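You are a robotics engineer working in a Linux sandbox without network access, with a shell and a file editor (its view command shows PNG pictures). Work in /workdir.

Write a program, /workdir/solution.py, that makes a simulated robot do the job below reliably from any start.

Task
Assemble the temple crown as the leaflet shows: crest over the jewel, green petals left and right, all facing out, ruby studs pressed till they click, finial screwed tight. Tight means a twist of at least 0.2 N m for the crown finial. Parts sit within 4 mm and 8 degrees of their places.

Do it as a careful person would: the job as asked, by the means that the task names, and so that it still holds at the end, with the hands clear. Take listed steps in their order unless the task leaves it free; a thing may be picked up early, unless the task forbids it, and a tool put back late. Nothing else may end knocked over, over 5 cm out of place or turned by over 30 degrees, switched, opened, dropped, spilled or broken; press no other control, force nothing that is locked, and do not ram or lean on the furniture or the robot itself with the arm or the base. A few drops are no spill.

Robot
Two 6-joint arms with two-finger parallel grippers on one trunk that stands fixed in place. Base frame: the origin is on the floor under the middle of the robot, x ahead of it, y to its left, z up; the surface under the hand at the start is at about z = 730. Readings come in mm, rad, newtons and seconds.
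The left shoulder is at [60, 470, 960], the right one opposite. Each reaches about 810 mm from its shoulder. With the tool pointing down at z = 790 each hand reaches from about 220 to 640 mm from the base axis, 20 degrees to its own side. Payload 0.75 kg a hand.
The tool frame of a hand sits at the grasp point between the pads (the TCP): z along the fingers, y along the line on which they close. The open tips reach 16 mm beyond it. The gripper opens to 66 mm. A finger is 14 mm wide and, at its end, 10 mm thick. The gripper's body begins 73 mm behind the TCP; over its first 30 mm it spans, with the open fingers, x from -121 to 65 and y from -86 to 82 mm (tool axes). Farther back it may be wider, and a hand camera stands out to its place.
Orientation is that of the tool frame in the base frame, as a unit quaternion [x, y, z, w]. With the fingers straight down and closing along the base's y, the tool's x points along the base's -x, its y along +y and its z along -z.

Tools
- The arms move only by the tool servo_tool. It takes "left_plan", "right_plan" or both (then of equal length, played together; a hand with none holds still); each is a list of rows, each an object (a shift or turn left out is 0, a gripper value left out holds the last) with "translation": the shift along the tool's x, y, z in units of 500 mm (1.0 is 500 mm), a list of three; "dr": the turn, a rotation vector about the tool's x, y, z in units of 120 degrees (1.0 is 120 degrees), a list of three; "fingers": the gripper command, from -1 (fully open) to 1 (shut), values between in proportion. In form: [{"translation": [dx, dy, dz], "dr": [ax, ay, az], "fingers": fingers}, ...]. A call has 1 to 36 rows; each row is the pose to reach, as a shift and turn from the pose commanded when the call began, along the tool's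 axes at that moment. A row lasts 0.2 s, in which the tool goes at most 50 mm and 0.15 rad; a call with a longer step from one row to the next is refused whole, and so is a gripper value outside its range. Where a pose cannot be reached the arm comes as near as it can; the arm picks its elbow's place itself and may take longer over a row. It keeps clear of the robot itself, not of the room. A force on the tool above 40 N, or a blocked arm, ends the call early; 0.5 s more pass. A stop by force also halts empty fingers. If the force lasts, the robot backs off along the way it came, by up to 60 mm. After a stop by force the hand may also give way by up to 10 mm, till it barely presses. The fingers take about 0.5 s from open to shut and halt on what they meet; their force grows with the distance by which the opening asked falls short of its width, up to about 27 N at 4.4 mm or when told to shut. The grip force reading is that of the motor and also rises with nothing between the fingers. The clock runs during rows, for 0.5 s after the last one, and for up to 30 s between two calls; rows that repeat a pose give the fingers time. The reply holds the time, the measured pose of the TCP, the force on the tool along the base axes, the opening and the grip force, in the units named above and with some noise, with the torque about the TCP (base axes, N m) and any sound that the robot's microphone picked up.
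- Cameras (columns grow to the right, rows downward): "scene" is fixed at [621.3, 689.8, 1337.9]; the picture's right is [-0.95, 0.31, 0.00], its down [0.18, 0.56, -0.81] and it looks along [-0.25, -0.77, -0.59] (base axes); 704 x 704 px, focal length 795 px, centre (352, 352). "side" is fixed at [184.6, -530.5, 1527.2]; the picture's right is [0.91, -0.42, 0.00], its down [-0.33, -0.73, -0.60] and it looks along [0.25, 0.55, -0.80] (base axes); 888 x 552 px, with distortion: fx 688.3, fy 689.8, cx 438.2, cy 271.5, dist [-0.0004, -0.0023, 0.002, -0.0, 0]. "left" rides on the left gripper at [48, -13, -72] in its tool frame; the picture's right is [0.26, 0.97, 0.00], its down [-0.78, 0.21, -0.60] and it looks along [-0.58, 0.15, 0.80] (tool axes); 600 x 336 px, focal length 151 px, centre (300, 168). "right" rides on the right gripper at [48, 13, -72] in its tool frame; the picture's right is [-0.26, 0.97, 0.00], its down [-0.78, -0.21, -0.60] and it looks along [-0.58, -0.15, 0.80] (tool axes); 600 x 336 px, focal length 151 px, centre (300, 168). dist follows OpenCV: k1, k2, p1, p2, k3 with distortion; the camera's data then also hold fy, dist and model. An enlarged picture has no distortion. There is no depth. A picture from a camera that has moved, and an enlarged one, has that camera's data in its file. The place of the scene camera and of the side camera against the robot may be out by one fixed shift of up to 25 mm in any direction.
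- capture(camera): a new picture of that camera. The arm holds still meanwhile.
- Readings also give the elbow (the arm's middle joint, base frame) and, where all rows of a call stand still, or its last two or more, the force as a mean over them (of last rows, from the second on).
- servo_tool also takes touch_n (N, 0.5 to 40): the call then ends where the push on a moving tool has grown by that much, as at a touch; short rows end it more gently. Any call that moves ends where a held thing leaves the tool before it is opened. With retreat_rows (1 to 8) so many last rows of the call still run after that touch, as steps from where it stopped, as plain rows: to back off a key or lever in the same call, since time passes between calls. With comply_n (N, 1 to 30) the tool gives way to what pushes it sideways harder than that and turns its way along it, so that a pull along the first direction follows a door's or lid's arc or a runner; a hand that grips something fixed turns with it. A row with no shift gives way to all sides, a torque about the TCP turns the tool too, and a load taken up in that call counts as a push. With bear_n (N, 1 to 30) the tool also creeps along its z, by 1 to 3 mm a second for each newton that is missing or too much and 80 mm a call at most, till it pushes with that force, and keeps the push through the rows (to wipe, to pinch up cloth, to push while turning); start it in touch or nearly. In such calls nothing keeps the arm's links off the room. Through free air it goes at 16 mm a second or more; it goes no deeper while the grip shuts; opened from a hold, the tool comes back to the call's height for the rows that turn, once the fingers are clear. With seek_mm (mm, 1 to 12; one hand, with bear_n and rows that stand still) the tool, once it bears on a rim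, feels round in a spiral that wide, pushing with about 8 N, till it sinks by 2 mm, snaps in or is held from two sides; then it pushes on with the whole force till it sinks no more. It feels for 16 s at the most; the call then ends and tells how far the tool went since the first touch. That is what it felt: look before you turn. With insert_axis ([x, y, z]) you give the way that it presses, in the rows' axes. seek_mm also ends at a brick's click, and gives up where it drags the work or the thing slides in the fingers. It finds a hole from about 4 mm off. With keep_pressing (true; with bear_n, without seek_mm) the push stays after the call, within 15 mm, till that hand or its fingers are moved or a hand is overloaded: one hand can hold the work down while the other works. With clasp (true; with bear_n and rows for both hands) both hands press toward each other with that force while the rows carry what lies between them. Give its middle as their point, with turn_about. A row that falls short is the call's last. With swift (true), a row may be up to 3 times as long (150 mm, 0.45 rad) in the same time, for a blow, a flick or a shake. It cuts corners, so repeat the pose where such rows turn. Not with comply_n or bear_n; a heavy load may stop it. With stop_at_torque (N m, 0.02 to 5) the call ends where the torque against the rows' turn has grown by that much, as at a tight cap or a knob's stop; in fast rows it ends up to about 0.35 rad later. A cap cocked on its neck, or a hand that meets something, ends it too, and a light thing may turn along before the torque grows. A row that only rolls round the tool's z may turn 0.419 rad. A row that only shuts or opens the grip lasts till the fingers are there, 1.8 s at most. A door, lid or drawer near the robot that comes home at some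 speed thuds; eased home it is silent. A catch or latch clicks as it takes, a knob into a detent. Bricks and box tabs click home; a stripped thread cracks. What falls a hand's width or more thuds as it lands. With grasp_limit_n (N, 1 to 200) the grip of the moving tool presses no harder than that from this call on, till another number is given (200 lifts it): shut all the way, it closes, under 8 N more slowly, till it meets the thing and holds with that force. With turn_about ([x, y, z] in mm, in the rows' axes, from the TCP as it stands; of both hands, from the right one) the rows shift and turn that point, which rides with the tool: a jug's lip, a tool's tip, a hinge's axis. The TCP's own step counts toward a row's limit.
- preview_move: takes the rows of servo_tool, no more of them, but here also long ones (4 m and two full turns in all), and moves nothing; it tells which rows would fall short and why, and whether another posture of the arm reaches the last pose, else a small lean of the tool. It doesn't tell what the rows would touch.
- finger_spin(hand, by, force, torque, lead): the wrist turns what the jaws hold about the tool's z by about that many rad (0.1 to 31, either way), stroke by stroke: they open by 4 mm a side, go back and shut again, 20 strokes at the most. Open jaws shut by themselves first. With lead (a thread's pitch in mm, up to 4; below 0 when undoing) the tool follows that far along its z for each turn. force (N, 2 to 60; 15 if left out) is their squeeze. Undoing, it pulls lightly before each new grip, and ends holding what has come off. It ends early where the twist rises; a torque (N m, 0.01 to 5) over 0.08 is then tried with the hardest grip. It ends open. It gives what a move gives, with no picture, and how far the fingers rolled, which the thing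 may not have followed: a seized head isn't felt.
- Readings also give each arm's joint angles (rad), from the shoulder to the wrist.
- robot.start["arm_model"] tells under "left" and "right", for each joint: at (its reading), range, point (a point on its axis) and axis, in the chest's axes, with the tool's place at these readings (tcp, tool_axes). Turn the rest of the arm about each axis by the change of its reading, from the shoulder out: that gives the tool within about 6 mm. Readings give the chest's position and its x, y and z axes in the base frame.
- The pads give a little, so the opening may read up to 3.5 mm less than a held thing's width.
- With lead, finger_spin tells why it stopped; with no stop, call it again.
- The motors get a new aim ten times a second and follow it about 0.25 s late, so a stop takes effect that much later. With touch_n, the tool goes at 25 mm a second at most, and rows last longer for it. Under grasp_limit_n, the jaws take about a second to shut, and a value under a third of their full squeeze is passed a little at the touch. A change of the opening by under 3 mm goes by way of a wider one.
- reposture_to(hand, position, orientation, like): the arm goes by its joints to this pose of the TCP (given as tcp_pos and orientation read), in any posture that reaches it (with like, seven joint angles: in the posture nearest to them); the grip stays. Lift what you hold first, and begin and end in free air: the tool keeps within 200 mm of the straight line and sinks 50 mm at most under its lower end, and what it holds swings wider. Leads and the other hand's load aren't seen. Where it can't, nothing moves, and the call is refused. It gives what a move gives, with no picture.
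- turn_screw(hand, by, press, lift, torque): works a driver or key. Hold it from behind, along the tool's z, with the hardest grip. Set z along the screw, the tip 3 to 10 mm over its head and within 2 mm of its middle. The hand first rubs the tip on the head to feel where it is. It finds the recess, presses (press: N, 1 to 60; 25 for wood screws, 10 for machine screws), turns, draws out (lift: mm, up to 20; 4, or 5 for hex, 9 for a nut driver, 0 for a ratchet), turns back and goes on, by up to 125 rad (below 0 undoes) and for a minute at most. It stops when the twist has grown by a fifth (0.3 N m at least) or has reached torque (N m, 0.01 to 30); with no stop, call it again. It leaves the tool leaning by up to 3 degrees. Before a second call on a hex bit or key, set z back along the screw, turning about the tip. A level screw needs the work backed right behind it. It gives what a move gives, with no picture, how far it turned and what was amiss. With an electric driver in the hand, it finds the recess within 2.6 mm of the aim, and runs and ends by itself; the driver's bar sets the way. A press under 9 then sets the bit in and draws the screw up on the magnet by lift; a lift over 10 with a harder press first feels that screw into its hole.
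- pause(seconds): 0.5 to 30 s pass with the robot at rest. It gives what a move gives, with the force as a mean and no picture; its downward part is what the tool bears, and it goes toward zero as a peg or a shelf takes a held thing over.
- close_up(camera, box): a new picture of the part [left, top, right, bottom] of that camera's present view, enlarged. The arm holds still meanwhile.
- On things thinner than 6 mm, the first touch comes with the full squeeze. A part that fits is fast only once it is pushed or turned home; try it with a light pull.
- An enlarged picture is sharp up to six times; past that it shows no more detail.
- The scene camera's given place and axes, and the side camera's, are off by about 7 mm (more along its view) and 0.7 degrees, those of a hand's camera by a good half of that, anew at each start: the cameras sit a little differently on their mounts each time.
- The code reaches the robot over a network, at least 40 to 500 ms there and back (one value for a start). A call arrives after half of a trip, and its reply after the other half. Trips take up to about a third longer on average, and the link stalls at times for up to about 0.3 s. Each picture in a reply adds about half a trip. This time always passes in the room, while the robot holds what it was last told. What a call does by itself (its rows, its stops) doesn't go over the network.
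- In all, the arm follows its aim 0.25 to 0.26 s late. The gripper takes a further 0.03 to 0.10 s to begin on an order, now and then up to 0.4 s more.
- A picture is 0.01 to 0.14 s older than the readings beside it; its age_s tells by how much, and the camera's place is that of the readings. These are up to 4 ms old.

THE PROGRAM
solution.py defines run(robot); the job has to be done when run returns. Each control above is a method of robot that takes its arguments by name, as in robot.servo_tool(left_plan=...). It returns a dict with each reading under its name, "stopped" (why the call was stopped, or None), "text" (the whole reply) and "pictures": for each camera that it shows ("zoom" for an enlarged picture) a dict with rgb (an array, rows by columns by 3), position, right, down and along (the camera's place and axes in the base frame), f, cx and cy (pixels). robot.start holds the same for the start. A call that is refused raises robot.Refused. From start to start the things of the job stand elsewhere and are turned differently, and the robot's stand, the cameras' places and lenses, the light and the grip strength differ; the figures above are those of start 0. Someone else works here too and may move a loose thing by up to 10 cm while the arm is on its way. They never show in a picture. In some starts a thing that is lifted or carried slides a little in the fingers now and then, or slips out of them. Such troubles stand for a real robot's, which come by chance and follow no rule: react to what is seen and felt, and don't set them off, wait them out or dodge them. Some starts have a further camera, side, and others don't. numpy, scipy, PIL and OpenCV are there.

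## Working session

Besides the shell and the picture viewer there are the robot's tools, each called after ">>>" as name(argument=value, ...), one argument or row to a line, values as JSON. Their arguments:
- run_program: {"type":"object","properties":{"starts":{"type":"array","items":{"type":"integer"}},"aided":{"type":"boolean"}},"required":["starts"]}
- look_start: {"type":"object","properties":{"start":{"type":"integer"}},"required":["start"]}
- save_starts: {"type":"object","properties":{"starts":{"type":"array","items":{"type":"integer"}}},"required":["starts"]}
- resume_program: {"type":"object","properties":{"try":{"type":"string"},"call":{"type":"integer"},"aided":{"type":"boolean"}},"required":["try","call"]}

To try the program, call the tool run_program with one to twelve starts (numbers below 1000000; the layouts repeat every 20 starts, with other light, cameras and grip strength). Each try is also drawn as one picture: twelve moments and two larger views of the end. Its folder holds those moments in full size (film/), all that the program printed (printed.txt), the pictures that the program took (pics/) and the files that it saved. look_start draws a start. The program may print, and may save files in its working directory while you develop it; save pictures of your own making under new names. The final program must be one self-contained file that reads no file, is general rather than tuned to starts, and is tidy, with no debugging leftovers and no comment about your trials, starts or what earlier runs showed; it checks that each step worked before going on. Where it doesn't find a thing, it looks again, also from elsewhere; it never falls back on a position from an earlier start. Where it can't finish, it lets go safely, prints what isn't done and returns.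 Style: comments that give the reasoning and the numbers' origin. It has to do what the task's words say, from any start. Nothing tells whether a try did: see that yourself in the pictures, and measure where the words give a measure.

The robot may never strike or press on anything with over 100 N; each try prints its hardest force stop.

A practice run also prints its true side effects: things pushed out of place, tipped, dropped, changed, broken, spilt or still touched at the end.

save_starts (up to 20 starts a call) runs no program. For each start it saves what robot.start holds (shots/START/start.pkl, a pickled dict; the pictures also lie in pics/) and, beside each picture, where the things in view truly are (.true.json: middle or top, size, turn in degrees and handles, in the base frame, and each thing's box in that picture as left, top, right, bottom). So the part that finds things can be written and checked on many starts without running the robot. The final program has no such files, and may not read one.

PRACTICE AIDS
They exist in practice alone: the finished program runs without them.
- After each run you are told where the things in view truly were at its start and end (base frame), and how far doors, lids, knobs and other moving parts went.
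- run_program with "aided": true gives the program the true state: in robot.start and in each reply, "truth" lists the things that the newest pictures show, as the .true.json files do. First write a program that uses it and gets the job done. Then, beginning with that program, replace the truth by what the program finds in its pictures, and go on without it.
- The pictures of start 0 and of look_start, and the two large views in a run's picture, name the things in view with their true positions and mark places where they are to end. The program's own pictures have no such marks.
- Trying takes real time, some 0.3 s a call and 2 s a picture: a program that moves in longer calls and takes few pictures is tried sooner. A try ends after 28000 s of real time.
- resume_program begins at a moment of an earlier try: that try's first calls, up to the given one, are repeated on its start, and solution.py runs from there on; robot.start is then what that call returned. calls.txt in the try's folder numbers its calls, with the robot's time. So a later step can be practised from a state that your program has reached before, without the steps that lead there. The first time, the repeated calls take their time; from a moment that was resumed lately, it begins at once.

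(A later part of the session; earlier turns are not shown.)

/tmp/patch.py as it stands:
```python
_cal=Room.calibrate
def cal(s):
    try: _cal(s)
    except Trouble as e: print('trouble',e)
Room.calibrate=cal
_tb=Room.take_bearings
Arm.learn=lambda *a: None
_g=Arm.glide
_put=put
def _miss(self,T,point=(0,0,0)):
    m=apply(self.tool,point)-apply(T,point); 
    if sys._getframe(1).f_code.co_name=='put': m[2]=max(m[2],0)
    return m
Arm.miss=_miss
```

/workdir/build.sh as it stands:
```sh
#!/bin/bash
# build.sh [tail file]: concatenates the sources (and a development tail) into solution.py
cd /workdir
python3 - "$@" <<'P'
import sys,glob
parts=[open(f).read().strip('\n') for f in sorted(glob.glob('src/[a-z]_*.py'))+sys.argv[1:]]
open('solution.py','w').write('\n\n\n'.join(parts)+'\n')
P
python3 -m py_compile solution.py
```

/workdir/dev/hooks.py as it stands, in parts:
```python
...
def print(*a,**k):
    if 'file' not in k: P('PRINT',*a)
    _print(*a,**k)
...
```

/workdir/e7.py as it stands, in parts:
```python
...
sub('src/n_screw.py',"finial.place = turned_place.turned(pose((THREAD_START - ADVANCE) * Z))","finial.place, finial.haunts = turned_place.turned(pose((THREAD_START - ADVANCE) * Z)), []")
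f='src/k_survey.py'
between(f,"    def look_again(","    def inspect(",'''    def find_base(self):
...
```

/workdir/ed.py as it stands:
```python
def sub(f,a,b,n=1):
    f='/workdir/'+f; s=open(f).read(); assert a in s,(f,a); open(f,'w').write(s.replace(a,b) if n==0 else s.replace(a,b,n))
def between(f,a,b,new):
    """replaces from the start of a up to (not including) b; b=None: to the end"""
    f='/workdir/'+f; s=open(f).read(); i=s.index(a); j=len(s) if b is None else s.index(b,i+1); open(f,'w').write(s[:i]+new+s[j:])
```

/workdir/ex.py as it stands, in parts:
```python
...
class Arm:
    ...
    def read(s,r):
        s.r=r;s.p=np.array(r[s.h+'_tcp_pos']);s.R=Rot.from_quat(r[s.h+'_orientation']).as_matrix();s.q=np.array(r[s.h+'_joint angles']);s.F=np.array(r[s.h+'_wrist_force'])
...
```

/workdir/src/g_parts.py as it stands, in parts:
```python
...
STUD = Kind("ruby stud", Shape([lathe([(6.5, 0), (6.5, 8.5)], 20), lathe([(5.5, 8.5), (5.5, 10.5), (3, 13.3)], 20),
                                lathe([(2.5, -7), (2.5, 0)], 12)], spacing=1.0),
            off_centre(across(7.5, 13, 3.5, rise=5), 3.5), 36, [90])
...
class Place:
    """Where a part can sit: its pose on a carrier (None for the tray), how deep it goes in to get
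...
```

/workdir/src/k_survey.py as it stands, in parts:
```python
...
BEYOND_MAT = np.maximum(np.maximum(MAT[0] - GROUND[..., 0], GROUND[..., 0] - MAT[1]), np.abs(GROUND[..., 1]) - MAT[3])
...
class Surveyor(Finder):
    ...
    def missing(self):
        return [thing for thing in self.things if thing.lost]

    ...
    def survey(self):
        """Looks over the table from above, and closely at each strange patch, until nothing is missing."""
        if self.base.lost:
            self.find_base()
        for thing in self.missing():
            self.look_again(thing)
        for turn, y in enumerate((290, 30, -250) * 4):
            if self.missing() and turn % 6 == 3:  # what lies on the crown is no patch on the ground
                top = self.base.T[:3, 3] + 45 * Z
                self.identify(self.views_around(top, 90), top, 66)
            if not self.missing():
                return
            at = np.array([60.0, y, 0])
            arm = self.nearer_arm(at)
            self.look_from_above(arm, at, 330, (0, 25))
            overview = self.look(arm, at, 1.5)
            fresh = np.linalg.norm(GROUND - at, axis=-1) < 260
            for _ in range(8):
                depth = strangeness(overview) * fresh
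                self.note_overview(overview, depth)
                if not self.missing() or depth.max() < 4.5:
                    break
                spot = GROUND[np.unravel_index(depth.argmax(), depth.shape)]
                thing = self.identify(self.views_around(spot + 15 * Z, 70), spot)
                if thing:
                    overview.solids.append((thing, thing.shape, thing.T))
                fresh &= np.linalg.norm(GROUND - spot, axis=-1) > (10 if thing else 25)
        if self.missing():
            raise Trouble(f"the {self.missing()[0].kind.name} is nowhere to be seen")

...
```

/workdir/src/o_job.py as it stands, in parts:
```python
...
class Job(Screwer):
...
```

```bash
cd /workdir; python3 - <<'E'
from ed import *
sub('src/k_survey.py',"if self.missing() and turn % 6 == 3:  # what lies on the crown is no patch on the ground","if turn % 6 == 3 and any(thing.place for thing in self.missing()):  # it may have dropped onto the crown")
E
./build.sh dev/lib.py dev/hooks.py dev/full.py
cat > dev/patch2.py <<'E'
_real_survey=Surveyor.survey
exec(open('/workdir/dev/patch.py').read())
_lf=Job.leaflet
def lf(s):
    st=_lf(s); return [st[0],st[7],st[10]]+st[-2:-1]
Job.leaflet=lf
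_cc=Job.check_crown
def cc(s):
    _cc(s); t=[t for t in s.things if t.kind is STUD][0]; t.haunts=[t.place]; t.place=Place(None,t.T); t.lost=True; s.base.lost=True
    _real_survey(s); print('found',t.lost)
    t.haunts=[]; t.place=Place(None,t.T); t.lost=True
    global strangeness; strangeness=lambda v: BEYOND_MAT*0
    try: _real_survey(s)
    except Trouble as e: print(e)
Job.check_crown=cc
E
rm -rf /tmp/m_start*; time timeout 550 python3 dev/mock.py 1 "exec(open('/workdir/dev/patch2.py').read())" | tail; grep -E "==|PRINT|CRASH|Error|line |identify" /tmp/m_start1/log.txt | cut -c1-150
```

```text
trouble the left hand's camera doesn't make out the tray
Trouble with the finial: the finial doesn't go onto the spindle.
found False
The crown is assembled.
[37 62] PRINT trouble the left hand's camera doesn't make out the tray
[45 87] == crest [ 100. -160.   20.] -> [-52.   0.  36.] R 2.2 lean -23
[81 123] == wide tier [  5. 126.   0.] -> [ 0.  0. 36.] L 0.6 lean 30
[127 175] == ruby stud [130.  50.  12.] -> [ 28.6 -16.5  74. ] L 0.3 lean 7
[165 215] == finial [200. 150.   0.] -> [  0.   0. 164.] L 0.2 lean 0
[250 282] PRINT Trouble with the finial: the finial doesn't go onto the spindle.
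[264 302] == finial [-54.  90.   0.] -> [  0.   0. 164.] L 2.3 lean 0
[424 485] PRINT found False
[437 512] identify [ 0.  0. 45.] 3 rubyv:114/0.90
[437 512] PRINT The crown is assembled.
real	4m51.419s
user	6m45.338s
sys	0m13.062s
```

>>> run_program(
  starts=[22,23,24,26,27,29,31,32,33,36,37,38],
  aided=true,
)

```text
start 22: the program ran to its end; ended at 2315 s after 1314 calls; force stops 0; side effects: tc bulb is still touched; tc finial is still touched; picture: runs/021_start22/film.png
truly, at the start (base frame, mm): red petal middle [342.0, -176.0, 780.0], turned -90.0 degrees; green petal middle [342.0, -246.0, 780.0], turned -90.0 degrees; red petal middle [342.0, -316.0, 780.0], turned -90.0 degrees; red petal middle [412.0, -176.0, 780.0], turned -90.0 degrees; red petal middle [412.0, -246.0, 780.0], turned -90.0 degrees; green petal middle [412.0, -316.0, 780.0], turned -90.0 degrees; gold crest middle [492.0, -186.0, 791.0], turned -90.0 degrees; halo middle [567.0, -301.0, 828.0], turned -90.0 degrees; wide tier middle [405.0, 122.0, 773.0], turned 178.0 degrees; round tier middle [370.0, 220.0, 761.0], turned 70.0 degrees; beaded ring middle [596.0, 191.0, 751.0], turned 0.0 degrees; small tier middle [411.0, 414.0, 743.0], turned 132.0 degrees; ruby stud middle [522.0, 24.0, 760.0], turned -90.0 degrees; ruby stud middle [522.0, -26.0, 760.0], turned -90.0 degrees; ruby stud middle [522.0, -76.0, 760.0], turned -90.0 degrees; ruby stud middle [572.0, 24.0, 760.0], turned -90.0 degrees
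truly, at the end (base frame, mm): red petal middle [371.0, -35.0, 796.0], turned -65.0 degrees; green petal middle [400.0, -62.0, 796.0], turned -19.0 degrees; red petal middle [464.0, 10.0, 796.0], turned 116.0 degrees; red petal middle [440.0, -59.0, 796.0], turned 26.0 degrees; red petal middle [395.0, 34.0, 796.0], turned -154.0 degrees; green petal middle [435.0, 36.0, 796.0], turned 161.0 degrees; gold crest middle [368.0, 5.0, 807.0], turned -109.0 degrees; halo middle [567.0, -301.0, 828.0], turned -90.0 degrees; wide tier middle [417.0, -13.0, 809.0], turned -106.0 degrees; round tier middle [417.0, -13.0, 853.0], turned -65.0 degrees; beaded ring middle [417.0, -13.0, 875.0], turned -54.0 degrees; small tier middle [417.0, -13.0, 895.0], turned -103.0 degrees; ruby stud middle [449.0, -5.0, 822.0], turned -157.0 degrees; ruby stud middle [385.0, -21.0, 822.0], turned -104.0 degrees; ruby stud middle [394.0, 11.0, 822.0], turned 154.0 degrees; ruby stud middle [426.0, 19.0, 822.0], turned -2.0 degrees
Trouble with the ruby stud: the right hand doesn't get to its grip.
Trouble with the ruby stud: the ruby stud hasn't stayed in its place.
Trouble with the ruby stud: the ruby stud is nowhere to be seen.
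Trouble with the finial: the finial isn't where it should be.
Trouble with the finial: the finial doesn't go down to its seat.
Not finished: row 10 steps farther than a row can; nothing moved.  Still to be put on: finial, halo.

start 23: the program ran to its end; ended at 1968 s after 1146 calls; force stops 0; side effects: none; picture: runs/021_start23/film.png
truly, at the start (base frame, mm): red petal middle [292.0, -126.0, 780.0], turned -90.0 degrees; green petal middle [292.0, -196.0, 780.0], turned -90.0 degrees; red petal middle [292.0, -266.0, 780.0], turned -90.0 degrees; red petal middle [362.0, -126.0, 780.0], turned -90.0 degrees; red petal middle [362.0, -196.0, 780.0], turned -90.0 degrees; green petal middle [362.0, -266.0, 780.0], turned -90.0 degrees; gold crest middle [442.0, -136.0, 791.0], turned -90.0 degrees; halo middle [517.0, -251.0, 828.0], turned -90.0 degrees; wide tier middle [314.0, 192.0, 773.0], turned -61.0 degrees; round tier middle [467.0, 379.0, 761.0], turned -24.0 degrees; beaded ring middle [549.0, 115.0, 751.0], turned -91.0 degrees; small tier middle [562.0, -84.0, 758.0], turned -60.0 degrees; ruby stud middle [472.0, 74.0, 760.0], turned -90.0 degrees; ruby stud middle [472.0, 24.0, 760.0], turned -90.0 degrees; ruby stud middle [472.0, -26.0, 760.0], turned -90.0 degrees; ruby stud middle [522.0, 74.0, 760.0], turned -90.0 degrees
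truly, at the end (base frame, mm): red petal middle [377.0, 57.0, 796.0], turned 132.0 degrees; green petal middle [337.0, -30.0, 796.0], turned -2.0 degrees; red petal middle [301.0, -13.0, 796.0], turned -47.0 degrees; red petal middle [304.0, 60.0, 796.0], turned -137.0 degrees; red petal middle [374.0, -16.0, 796.0], turned 43.0 degrees; green petal middle [341.0, 74.0, 796.0], turned 178.0 degrees; gold crest middle [287.0, 24.0, 807.0], turned -92.0 degrees; halo middle [391.0, 20.0, 844.0], turned 88.0 degrees; wide tier middle [339.0, 21.0, 809.0], turned -33.0 degrees; round tier middle [339.0, 21.0, 853.0], turned 166.0 degrees; beaded ring middle [339.0, 22.0, 875.0], turned 159.0 degrees; small tier middle [339.0, 21.0, 895.0], turned 1.0 degrees; ruby stud middle [340.0, 54.0, 822.0], turned -143.0 degrees; ruby stud middle [311.0, 40.0, 822.0], turned -105.0 degrees; ruby stud middle [309.0, 7.0, 822.0], turned -92.0 degrees; ruby stud middle [368.0, 36.0, 822.0], turned 166.0 degrees
The crown is assembled.

start 24: the program ran to its end; ended at 2095 s after 1249 calls; force stops 0; side effects: none; picture: runs/021_start24/film.png
truly, at the start (base frame, mm): red petal middle [342.0, -176.0, 780.0], turned -90.0 degrees; green petal middle [342.0, -246.0, 780.0], turned -90.0 degrees; red petal middle [342.0, -316.0, 780.0], turned -90.0 degrees; red petal middle [412.0, -176.0, 780.0], turned -90.0 degrees; red petal middle [412.0, -246.0, 780.0], turned -90.0 degrees; green petal middle [412.0, -316.0, 780.0], turned -90.0 degrees; gold crest middle [492.0, -186.0, 791.0], turned -90.0 degrees; halo middle [567.0, -301.0, 828.0], turned -90.0 degrees; wide tier middle [487.0, 337.0, 773.0], turned 151.0 degrees; round tier middle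 [313.0, 204.0, 761.0], turned 43.0 degrees; beaded ring middle [496.0, 217.0, 751.0], turned -21.0 degrees; small tier middle [590.0, 75.0, 758.0], turned -26.0 degrees; ruby stud middle [522.0, 24.0, 760.0], turned -90.0 degrees; ruby stud middle [522.0, -26.0, 760.0], turned -90.0 degrees; ruby stud middle [522.0, -76.0, 760.0], turned -90.0 degrees; ruby stud middle [572.0, 24.0, 760.0], turned -90.0 degrees
truly, at the end (base frame, mm): red petal middle [354.0, -64.0, 796.0], turned -46.0 degrees; green petal middle [390.0, -81.0, 796.0], turned -1.0 degrees; red petal middle [429.0, 7.0, 796.0], turned 134.0 degrees; red petal middle [427.0, -66.0, 796.0], turned 44.0 degrees; red petal middle [356.0, 8.0, 796.0], turned -136.0 degrees; green petal middle [392.0, 23.0, 796.0], turned 179.0 degrees; gold crest middle [339.0, -28.0, 807.0], turned -91.0 degrees; halo middle [443.0, -30.0, 844.0], turned 89.0 degrees; wide tier middle [391.0, -29.0, 809.0], turned 148.0 degrees; round tier middle [391.0, -29.0, 853.0], turned 142.0 degrees; beaded ring middle [391.0, -29.0, 875.0], turned -102.0 degrees; small tier middle [391.0, -29.0, 895.0], turned 1.0 degrees; ruby stud middle [392.0, 4.0, 822.0], turned -121.0 degrees; ruby stud middle [362.0, -44.0, 822.0], turned -90.0 degrees; ruby stud middle [363.0, -12.0, 822.0], turned 167.0 degrees; ruby stud middle [420.0, -13.0, 822.0], turned 173.0 degrees
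Trouble with the ruby stud: the ruby stud sits askew in the fingers.
Trouble with the ruby stud: the ruby stud sits askew in the fingers.
Trouble with the finial: the finial isn't where it should be.
The crown is assembled.

start 26: the program ran to its end; ended at 2602 s after 1689 calls; force stops 0; side effects: tc finial is still touched; picture: runs/021_start26/film.png
truly, at the start (base frame, mm): red petal middle [342.0, -126.0, 780.0], turned -90.0 degrees; green petal middle [342.0, -196.0, 780.0], turned -90.0 degrees; red petal middle [342.0, -266.0, 780.0], turned -90.0 degrees; red petal middle [412.0, -126.0, 780.0], turned -90.0 degrees; red petal middle [412.0, -196.0, 780.0], turned -90.0 degrees; green petal middle [412.0, -266.0, 780.0], turned -90.0 degrees; gold crest middle [492.0, -136.0, 791.0], turned -90.0 degrees; halo middle [567.0, -251.0, 828.0], turned -90.0 degrees; wide tier middle [366.0, 161.0, 773.0], turned 75.0 degrees; round tier middle [315.0, 299.0, 761.0], turned 91.0 degrees; beaded ring middle [388.0, 331.0, 751.0], turned 160.0 degrees; small tier middle [547.0, -69.0, 758.0], turned -91.0 degrees; ruby stud middle [522.0, 74.0, 760.0], turned -90.0 degrees; ruby stud middle [522.0, 24.0, 760.0], turned -90.0 degrees; ruby stud middle [522.0, -26.0, 760.0], turned -90.0 degrees; ruby stud middle [572.0, 74.0, 760.0], turned -90.0 degrees
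truly, at the end (base frame, mm): red petal middle [431.0, 54.0, 796.0], turned 121.0 degrees; green petal middle [374.0, -24.0, 796.0], turned -14.0 degrees; red petal middle [342.0, 0.0, 796.0], turned -59.0 degrees; red petal middle [360.0, 71.0, 796.0], turned -149.0 degrees; red petal middle [413.0, -18.0, 796.0], turned 31.0 degrees; green petal middle [399.0, 77.0, 796.0], turned 166.0 degrees; gold crest middle [336.0, 39.0, 807.0], turned -104.0 degrees; halo middle [567.0, -250.0, 828.0], turned -90.0 degrees; wide tier middle [386.0, 27.0, 809.0], turned 14.0 degrees; round tier middle [386.0, 27.0, 853.0], turned -157.0 degrees; beaded ring middle [386.0, 27.0, 875.0], turned -31.0 degrees; small tier middle [386.0, 27.0, 895.0], turned -127.0 degrees; ruby stud middle [363.0, 51.0, 822.0], turned -125.0 degrees; ruby stud middle [418.0, 35.0, 822.0], turned 172.0 degrees; ruby stud middle [354.0, 19.0, 822.0], turned -91.0 degrees; ruby stud middle [395.0, 59.0, 822.0], turned 179.0 degrees
Trouble with the finial: the finial doesn't come tight on its seat.

start 27: the program ran to its end; ended at 1867 s after 1109 calls; force stops 0; side effects: none; picture: runs/021_start27/film.png
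truly, at the start (base frame, mm): red petal middle [292.0, -126.0, 780.0], turned -90.0 degrees; green petal middle [292.0, -196.0, 780.0], turned -90.0 degrees; red petal middle [292.0, -266.0, 780.0], turned -90.0 degrees; red petal middle [362.0, -126.0, 780.0], turned -90.0 degrees; red petal middle [362.0, -196.0, 780.0], turned -90.0 degrees; green petal middle [362.0, -266.0, 780.0], turned -90.0 degrees; gold crest middle [442.0, -136.0, 791.0], turned -90.0 degrees; halo middle [517.0, -251.0, 828.0], turned -90.0 degrees; wide tier middle [319.0, 177.0, 773.0], turned 14.0 degrees; round tier middle [492.0, 354.0, 761.0], turned 136.0 degrees; beaded ring middle [373.0, 417.0, 737.0], turned 100.0 degrees; small tier middle [429.0, 238.0, 758.0], turned -143.0 degrees; ruby stud middle [472.0, 74.0, 760.0], turned -90.0 degrees; ruby stud middle [472.0, 24.0, 760.0], turned -90.0 degrees; ruby stud middle [472.0, -26.0, 760.0], turned -90.0 degrees; ruby stud middle [522.0, 74.0, 760.0], turned -90.0 degrees
truly, at the end (base frame, mm): red petal middle [381.0, 62.0, 796.0], turned 133.0 degrees; green petal middle [341.0, -25.0, 796.0], turned -2.0 degrees; red petal middle [305.0, -9.0, 796.0], turned -47.0 degrees; red petal middle [308.0, 65.0, 796.0], turned -137.0 degrees; red petal middle [378.0, -12.0, 796.0], turned 43.0 degrees; green petal middle [345.0, 78.0, 796.0], turned 178.0 degrees; gold crest middle [291.0, 29.0, 807.0], turned -92.0 degrees; halo middle [395.0, 24.0, 844.0], turned 88.0 degrees; wide tier middle [342.0, 27.0, 809.0], turned 26.0 degrees; round tier middle [343.0, 26.0, 853.0], turned -137.0 degrees; beaded ring middle [343.0, 26.0, 875.0], turned -55.0 degrees; small tier middle [343.0, 26.0, 895.0], turned -72.0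 degrees; ruby stud middle [345.0, 59.0, 822.0], turned -153.0 degrees; ruby stud middle [315.0, 45.0, 822.0], turned -105.0 degrees; ruby stud middle [313.0, 12.0, 822.0], turned -94.0 degrees; ruby stud middle [372.0, 41.0, 822.0], turned 157.0 degrees
The crown is assembled.

start 29: the program ran to its end; ended at 2065 s after 1225 calls; force stops 0; side effects: none; picture: runs/021_start29/film.png
truly, at the start (base frame, mm): red petal middle [292.0, -126.0, 780.0], turned -90.0 degrees; green petal middle [292.0, -196.0, 780.0], turned -90.0 degrees; red petal middle [292.0, -266.0, 780.0], turned -90.0 degrees; red petal middle [362.0, -126.0, 780.0], turned -90.0 degrees; red petal middle [362.0, -196.0, 780.0], turned -90.0 degrees; green petal middle [362.0, -266.0, 780.0], turned -90.0 degrees; gold crest middle [442.0, -136.0, 791.0], turned -90.0 degrees; halo middle [517.0, -251.0, 828.0], turned -90.0 degrees; wide tier middle [362.0, 217.0, 773.0], turned -7.0 degrees; round tier middle [309.0, 346.0, 761.0], turned 47.0 degrees; beaded ring middle [451.0, 376.0, 751.0], turned -147.0 degrees; small tier middle [535.0, 298.0, 758.0], turned 90.0 degrees; ruby stud middle [472.0, 74.0, 760.0], turned -90.0 degrees; ruby stud middle [472.0, 24.0, 760.0], turned -90.0 degrees; ruby stud middle [472.0, -26.0, 760.0], turned -90.0 degrees; ruby stud middle [522.0, 74.0, 760.0], turned -90.0 degrees
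truly, at the end (base frame, mm): red petal middle [377.0, 57.0, 796.0], turned 130.0 degrees; green petal middle [332.0, -28.0, 796.0], turned -6.0 degrees; red petal middle [298.0, -9.0, 796.0], turned -50.0 degrees; red petal middle [304.0, 64.0, 796.0], turned -140.0 degrees; red petal middle [371.0, -16.0, 796.0], turned 40.0 degrees; green petal middle [343.0, 75.0, 796.0], turned 175.0 degrees; gold crest middle [286.0, 29.0, 807.0], turned -95.0 degrees; halo middle [389.0, 19.0, 844.0], turned 84.0 degrees; wide tier middle [338.0, 24.0, 809.0], turned 118.0 degrees; round tier middle [338.0, 24.0, 853.0], turned 152.0 degrees; beaded ring middle [338.0, 24.0, 875.0], turned -42.0 degrees; small tier middle [337.0, 24.0, 895.0], turned 2.0 degrees; ruby stud middle [305.0, 25.0, 822.0], turned -61.0 degrees; ruby stud middle [371.0, 23.0, 822.0], turned 157.0 degrees; ruby stud middle [320.0, -4.0, 822.0], turned -111.0 degrees; ruby stud middle [355.0, 52.0, 822.0], turned -180.0 degrees
Trouble with the beaded ring: the beaded ring isn't where it should be.
The crown is assembled.

start 31: the program ran to its end; ended at 2285 s after 1289 calls; force stops 0; side effects: none; picture: runs/021_start31/film.png
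truly, at the start (base frame, mm): red petal middle [292.0, -126.0, 780.0], turned -90.0 degrees; green petal middle [292.0, -196.0, 780.0], turned -90.0 degrees; red petal middle [292.0, -266.0, 780.0], turned -90.0 degrees; red petal middle [362.0, -126.0, 780.0], turned -90.0 degrees; red petal middle [362.0, -196.0, 780.0], turned -90.0 degrees; green petal middle [362.0, -266.0, 780.0], turned -90.0 degrees; gold crest middle [442.0, -136.0, 791.0], turned -90.0 degrees; halo middle [517.0, -251.0, 828.0], turned -90.0 degrees; wide tier middle [305.0, 174.0, 773.0], turned -4.0 degrees; round tier middle [347.0, 345.0, 761.0], turned -9.0 degrees; beaded ring middle [424.0, 389.0, 751.0], turned -78.0 degrees; small tier middle [474.0, 122.0, 758.0], turned 152.0 degrees; ruby stud middle [472.0, 74.0, 760.0], turned -90.0 degrees; ruby stud middle [472.0, 24.0, 760.0], turned -90.0 degrees; ruby stud middle [472.0, -26.0, 760.0], turned -90.0 degrees; ruby stud middle [522.0, 74.0, 760.0], turned -90.0 degrees
truly, at the end (base frame, mm): red petal middle [367.0, 48.0, 796.0], turned 114.0 degrees; green petal middle [301.0, -21.0, 796.0], turned -21.0 degrees; red petal middle [340.0, -21.0, 796.0], turned 24.0 degrees; red petal middle [299.0, 74.0, 796.0], turned -156.0 degrees; red petal middle [273.0, 6.0, 796.0], turned -67.0 degrees; green petal middle [339.0, 75.0, 796.0], turned 159.0 degrees; gold crest middle [272.0, 45.0, 807.0], turned -111.0 degrees; halo middle [368.0, 8.0, 844.0], turned 69.0 degrees; wide tier middle [320.0, 26.0, 809.0], turned -172.0 degrees; round tier middle [320.0, 27.0, 853.0], turned 79.0 degrees; beaded ring middle [320.0, 27.0, 875.0], turned -28.0 degrees; small tier middle [320.0, 26.0, 895.0], turned 122.0 degrees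; ruby stud middle [332.0, 57.0, 822.0], turned -154.0 degrees; ruby stud middle [299.0, 52.0, 822.0], turned -125.0 degrees; ruby stud middle [287.0, 22.0, 822.0], turned -111.0 degrees; ruby stud middle [352.0, 31.0, 822.0], turned 150.0 degrees
The crown is assembled.

start 32: the program ran to its end; ended at 2529 s after 1412 calls; force stops 0; side effects: none; picture: runs/021_start32/film.png
truly, at the start (base frame, mm): red petal middle [342.0, -226.0, 780.0], turned -90.0 degrees; green petal middle [342.0, -296.0, 780.0], turned -90.0 degrees; red petal middle [342.0, -366.0, 780.0], turned -90.0 degrees; red petal middle [412.0, -226.0, 780.0], turned -90.0 degrees; red petal middle [412.0, -296.0, 780.0], turned -90.0 degrees; green petal middle [412.0, -366.0, 780.0], turned -90.0 degrees; gold crest middle [492.0, -236.0, 791.0], turned -90.0 degrees; halo middle [567.0, -351.0, 828.0], turned -90.0 degrees; wide tier middle [437.0, 324.0, 767.0], turned 102.0 degrees; round tier middle [344.0, 120.0, 761.0], turned 109.0 degrees; beaded ring middle [572.0, 146.0, 751.0], turned -78.0 degrees; small tier middle [470.0, 168.0, 758.0], turned -72.0 degrees; ruby stud middle [522.0, -26.0, 760.0], turned -90.0 degrees; ruby stud middle [522.0, -76.0, 760.0], turned -90.0 degrees; ruby stud middle [522.0, -126.0, 760.0], turned -90.0 degrees; ruby stud middle [572.0, -26.0, 760.0], turned -90.0 degrees
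truly, at the end (base frame, mm): red petal middle [350.0, -111.0, 796.0], turned -53.0 degrees; green petal middle [385.0, -132.0, 796.0], turned -8.0 degrees; red petal middle [423.0, -122.0, 796.0], turned 36.0 degrees; red petal middle [361.0, -39.0, 796.0], turned -144.0 degrees; red petal middle [434.0, -50.0, 796.0], turned 127.0 degrees; green petal middle [400.0, -30.0, 796.0], turned 172.0 degrees; gold crest middle [340.0, -73.0, 807.0], turned -98.0 degrees; halo middle [444.0, -88.0, 844.0], turned 82.0 degrees; wide tier middle [393.0, -81.0, 809.0], turned -36.0 degrees; round tier middle [392.0, -81.0, 853.0], turned 165.0 degrees; beaded ring middle [393.0, -81.0, 875.0], turned -146.0 degrees; small tier middle [392.0, -81.0, 895.0], turned -166.0 degrees; ruby stud middle [423.0, -67.0, 822.0], turned 86.0 degrees; ruby stud middle [362.0, -94.0, 822.0], turned -93.0 degrees; ruby stud middle [366.0, -62.0, 822.0], turned -136.0 degrees; ruby stud middle [396.0, -48.0, 822.0], turned -170.0 degrees
Trouble with the finial: the finial doesn't come tight on its seat.
The crown is assembled.

start 33: the program ran to its end; ended at 2601 s after 1844 calls; force stops 0; side effects: tc finial is still touched; picture: runs/021_start33/film.png
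truly, at the start (base frame, mm): red petal middle [292.0, -126.0, 780.0], turned -90.0 degrees; green petal middle [292.0, -196.0, 780.0], turned -90.0 degrees; red petal middle [292.0, -266.0, 780.0], turned -90.0 degrees; red petal middle [362.0, -126.0, 780.0], turned -90.0 degrees; red petal middle [362.0, -196.0, 780.0], turned -90.0 degrees; green petal middle [362.0, -266.0, 780.0], turned -90.0 degrees; gold crest middle [442.0, -136.0, 791.0], turned -90.0 degrees; halo middle [517.0, -251.0, 828.0], turned -90.0 degrees; wide tier middle [319.0, 153.0, 773.0], turned 97.0 degrees; round tier middle [344.0, 357.0, 761.0], turned 152.0 degrees; beaded ring middle [451.0, 349.0, 751.0], turned -56.0 degrees; small tier middle [410.0, 137.0, 758.0], turned 0.0 degrees; ruby stud middle [472.0, 74.0, 760.0], turned -90.0 degrees; ruby stud middle [472.0, 24.0, 760.0], turned -90.0 degrees; ruby stud middle [472.0, -26.0, 760.0], turned -90.0 degrees; ruby stud middle [522.0, 74.0, 760.0], turned -90.0 degrees
truly, at the end (base frame, mm): red petal middle [380.0, 60.0, 796.0], turned 123.0 degrees; green petal middle [326.0, -19.0, 796.0], turned -12.0 degrees; red petal middle [365.0, -12.0, 796.0], turned 34.0 degrees; red petal middle [309.0, 75.0, 796.0], turned -147.0 degrees; red petal middle [294.0, 3.0, 796.0], turned -57.0 degrees; green petal middle [348.0, 82.0, 796.0], turned 168.0 degrees; gold crest middle [286.0, 42.0, 807.0], turned -102.0 degrees; halo middle [517.0, -251.0, 828.0], turned -90.0 degrees; wide tier middle [337.0, 32.0, 809.0], turned -160.0 degrees; round tier middle [337.0, 32.0, 853.0], turned -41.0 degrees; beaded ring middle [337.0, 32.0, 875.0], turned 123.0 degrees; small tier middle [337.0, 32.0, 895.0], turned 18.0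 degrees; ruby stud middle [312.0, 53.0, 822.0], turned -118.0 degrees; ruby stud middle [363.0, 11.0, 822.0], turned -9.0 degrees; ruby stud middle [306.0, 21.0, 822.0], turned -89.0 degrees; ruby stud middle [368.0, 44.0, 822.0], turned 161.0 degrees
Trouble with the round tier: the left arm was stopped on its way.
Trouble with the round tier: the round tier has slipped out of the fingers.
Trouble with the finial: the finial doesn't come tight on its seat.
Trouble with the finial: the finial doesn't come tight on its seat.

start 36: the program ran to its end; ended at 2477 s after 1329 calls; force stops 0; side effects: none; picture: runs/021_start36/film.png
truly, at the start (base frame, mm): red petal middle [292.0, -126.0, 780.0], turned -90.0 degrees; green petal middle [292.0, -196.0, 780.0], turned -90.0 degrees; red petal middle [292.0, -266.0, 780.0], turned -90.0 degrees; red petal middle [362.0, -126.0, 780.0], turned -90.0 degrees; red petal middle [362.0, -196.0, 780.0], turned -90.0 degrees; green petal middle [362.0, -266.0, 780.0], turned -90.0 degrees; gold crest middle [442.0, -136.0, 791.0], turned -90.0 degrees; halo middle [517.0, -251.0, 828.0], turned -90.0 degrees; wide tier middle [533.0, 232.0, 773.0], turned 152.0 degrees; round tier middle [301.0, 150.0, 761.0], turned -97.0 degrees; beaded ring middle [400.0, 307.0, 751.0], turned -112.0 degrees; small tier middle [391.0, 465.0, 743.0], turned -155.0 degrees; ruby stud middle [472.0, 74.0, 760.0], turned -90.0 degrees; ruby stud middle [472.0, 24.0, 760.0], turned -90.0 degrees; ruby stud middle [472.0, -26.0, 760.0], turned -90.0 degrees; ruby stud middle [522.0, 74.0, 760.0], turned -90.0 degrees
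truly, at the end (base frame, mm): red petal middle [364.0, 61.0, 796.0], turned 110.0 degrees; green petal middle [294.0, -4.0, 796.0], turned -25.0 degrees; red petal middle [267.0, 25.0, 796.0], turned -70.0 degrees; red petal middle [297.0, 91.0, 796.0], turned -160.0 degrees; red petal middle [334.0, -6.0, 796.0], turned 21.0 degrees; green petal middle [337.0, 90.0, 796.0], turned 156.0 degrees; gold crest middle [268.0, 65.0, 807.0], turned -114.0 degrees; halo middle [363.0, 22.0, 844.0], turned 66.0 degrees; wide tier middle [315.0, 43.0, 809.0], turned -175.0 degrees; round tier middle [316.0, 43.0, 853.0], turned -28.0 degrees; beaded ring middle [316.0, 43.0, 875.0], turned 59.0 degrees; small tier middle [316.0, 43.0, 895.0], turned 12.0 degrees; ruby stud middle [296.0, 70.0, 822.0], turned -133.0 degrees; ruby stud middle [334.0, 16.0, 822.0], turned -12.0 degrees; ruby stud middle [282.0, 40.0, 822.0], turned -104.0 degrees; ruby stud middle [348.0, 46.0, 822.0], turned 157.0 degrees
Trouble with the wide tier: the wide tier has slipped out of the fingers.
Trouble with the finial: the finial doesn't turn with the fingers.
Trouble with the finial: the finial has come off the spindle.
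The crown is assembled.
Trouble in leaving: there is no free way for the left arm.

start 37: the program ran to its end; ended at 2607 s after 1734 calls; force stops 0; side effects: tc halo is still touched; tc halo does not stay where it was left; picture: runs/021_start37/film.png
truly, at the start (base frame, mm): red petal middle [342.0, -176.0, 780.0], turned -90.0 degrees; green petal middle [342.0, -246.0, 780.0], turned -90.0 degrees; red petal middle [342.0, -316.0, 780.0], turned -90.0 degrees; red petal middle [412.0, -176.0, 780.0], turned -90.0 degrees; red petal middle [412.0, -246.0, 780.0], turned -90.0 degrees; green petal middle [412.0, -316.0, 780.0], turned -90.0 degrees; gold crest middle [492.0, -186.0, 791.0], turned -90.0 degrees; halo middle [567.0, -301.0, 828.0], turned -90.0 degrees; wide tier middle [334.0, 118.0, 773.0], turned -177.0 degrees; round tier middle [528.0, 177.0, 761.0], turned 119.0 degrees; beaded ring middle [413.0, 240.0, 751.0], turned -175.0 degrees; small tier middle [456.0, 359.0, 751.0], turned -108.0 degrees; ruby stud middle [522.0, 24.0, 760.0], turned -90.0 degrees; ruby stud middle [522.0, -26.0, 760.0], turned -90.0 degrees; ruby stud middle [522.0, -76.0, 760.0], turned -90.0 degrees; ruby stud middle [572.0, 24.0, 760.0], turned -90.0 degrees
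truly, at the end (base frame, mm): red petal middle [343.0, -65.0, 796.0], turned -64.0 degrees; green petal middle [373.0, -91.0, 796.0], turned -19.0 degrees; red petal middle [412.0, -89.0, 796.0], turned 26.0 degrees; red petal middle [367.0, 4.0, 796.0], turned -154.0 degrees; red petal middle [436.0, -21.0, 796.0], turned 116.0 degrees; green petal middle [407.0, 6.0, 796.0], turned 161.0 degrees; gold crest middle [341.0, -26.0, 807.0], turned -110.0 degrees; halo middle [438.0, -59.0, 869.0], turned 71.0 degrees; wide tier middle [390.0, -43.0, 809.0], turned -107.0 degrees; round tier middle [390.0, -42.0, 853.0], turned 84.0 degrees; beaded ring middle [390.0, -42.0, 875.0], turned -120.0 degrees; small tier middle [389.0, -43.0, 895.0], turned 65.0 degrees; ruby stud middle [422.0, -35.0, 822.0], turned 174.0 degrees; ruby stud middle [358.0, -50.0, 822.0], turned -95.0 degrees; ruby stud middle [368.0, -19.0, 822.0], turned 149.0 degrees; ruby stud middle [400.0, -11.0, 822.0], turned -163.0 degrees
Trouble with the ruby stud: something is in the way of the left hand.
Trouble with the ruby stud: the ruby stud sits askew in the fingers.
Trouble with the round tier: the round tier has slipped out of the fingers.
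Trouble with the beaded ring: the beaded ring isn't where it should be.
Trouble with the finial: the finial doesn't come tight on its seat.
Trouble with the finial: the right hand doesn't get to its grip.

start 38: the program ran to its end; ended at 1183 s after 1020 calls; force stops 0; side effects: tc petal3 is still touched; picture: runs/021_start38/film.png
truly, at the start (base frame, mm): red petal middle [292.0, -226.0, 780.0], turned -90.0 degrees; green petal middle [292.0, -296.0, 780.0], turned -90.0 degrees; red petal middle [292.0, -366.0, 780.0], turned -90.0 degrees; red petal middle [362.0, -226.0, 780.0], turned -90.0 degrees; red petal middle [362.0, -296.0, 780.0], turned -90.0 degrees; green petal middle [362.0, -366.0, 780.0], turned -90.0 degrees; gold crest middle [442.0, -236.0, 791.0], turned -90.0 degrees; halo middle [517.0, -351.0, 828.0], turned -90.0 degrees; wide tier middle [301.0, 48.0, 773.0], turned 90.0 degrees; round tier middle [285.0, 274.0, 761.0], turned 0.0 degrees; beaded ring middle [566.0, -48.0, 751.0], turned -14.0 degrees; small tier middle [497.0, 28.0, 758.0], turned 98.0 degrees; ruby stud middle [472.0, -26.0, 760.0], turned -90.0 degrees; ruby stud middle [472.0, -76.0, 760.0], turned -90.0 degrees; ruby stud middle [472.0, -126.0, 760.0], turned -90.0 degrees; ruby stud middle [522.0, -26.0, 760.0], turned -90.0 degrees
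truly, at the end (base frame, mm): red petal middle [292.0, -226.0, 780.0], turned -90.0 degrees; green petal middle [292.0, -296.0, 780.0], turned -90.0 degrees; red petal middle [306.0, -38.0, 796.0], turned -134.0 degrees; red petal middle [518.0, -423.0, 1075.0], turned 7.0 degrees; red petal middle [379.0, -39.0, 796.0], turned 132.0 degrees; green petal middle [362.0, -366.0, 780.0], turned -90.0 degrees; gold crest middle [290.0, -75.0, 807.0], turned -89.0 degrees; halo middle [517.0, -351.0, 828.0], turned -90.0 degrees; wide tier middle [301.0, 48.0, 773.0], turned 90.0 degrees; round tier middle [285.0, 274.0, 761.0], turned 0.0 degrees; beaded ring middle [566.0, -48.0, 751.0], turned -14.0 degrees; small tier middle [497.0, 28.0, 758.0], turned 98.0 degrees; ruby stud middle [472.0, -26.0, 760.0], turned -90.0 degrees; ruby stud middle [472.0, -76.0, 760.0], turned -90.0 degrees; ruby stud middle [472.0, -126.0, 760.0], turned -90.0 degrees; ruby stud middle [522.0, -26.0, 760.0], turned -90.0 degrees
Trouble with the red petal: the red petal sits askew in the fingers.
Trouble with the red petal: the red petal doesn't go in.
Trouble with the red petal: the red petal doesn't go in.
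Trouble with the red petal: the red petal doesn't go in.
Trouble with the red petal: the red petal doesn't go in.
Trouble with the red petal: the red petal doesn't go in.
Not finished: the red petal isn't on after 6 attempts.  Still to be put on: red petal, red petal, green petal, green petal, wide tier, ruby stud, ruby stud, ruby stud, ruby stud, ruby stud, ruby stud, round tier, beaded ring, small tier, finial, halo.
Trouble in leaving: the red petal doesn't go in.
Trouble in leaving: the red petal doesn't go in.
```

```bash
cd /workdir; ls; wc -l src/*; ls runs | tail -30
```

```text
__pycache__
ba.py
build.sh
dev
e1.py
e2.py
e3.py
e4.py
e5.py
e6.py
e7.py
ed.py
em.py
em2.py
ex.py
fixed.pkl
grid.py
m1.py
m2.py
mont.py
pics
runs
sc0.npy
shots
solution.py
src
src_ctx6
src_ctx8
start0
summ.py
t1.py
t10.py
t11.py
t12.py
t13.py
t14.py
t15.py
t16.py
t17.py
t18.py
t2.py
t20.py
t21.py
t22.py
t23.py
t24.py
t25.py
t26.py
t27.py
t28.py
t29.py
t3.py
t30.py
t31.py
t32.py
t33.py
t34.py
t35.py
t36.py
t37.py
t38.py
t4.py
t40.py
t41.py
t42.py
t43.py
t5.py
t6.py
t7.py
t8.py
t9.py
v
vis.py
   121 src/a_geom.py
   246 src/b_vision.py
   107 src/c_shape.py
   111 src/d_tray.py
    24 src/e_hand.py
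   320 src/f_arm.py
   150 src/g_parts.py
   153 src/h_plan.py
   196 src/i_room.py
   130 src/j_finder.py
   161 src/k_survey.py
   198 src/l_handling.py
   127 src/m_carry.py
   126 src/n_screw.py
   112 src/o_job.py
  2282 total
016_start14
016_start19
016_start41
016_start54
017_start1
018_start1
019_start1
019_start10
019_start14
019_start17
019_start3
019_start8
020_start0
020_start1
020_start10
020_start14
020_start5
020_start8
021_start22
021_start23
021_start24
021_start26
021_start27
021_start29
021_start31
021_start32
021_start33
021_start36
021_start37
021_start38
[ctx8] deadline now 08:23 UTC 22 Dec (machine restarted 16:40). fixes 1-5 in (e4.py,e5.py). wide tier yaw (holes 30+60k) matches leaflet
```

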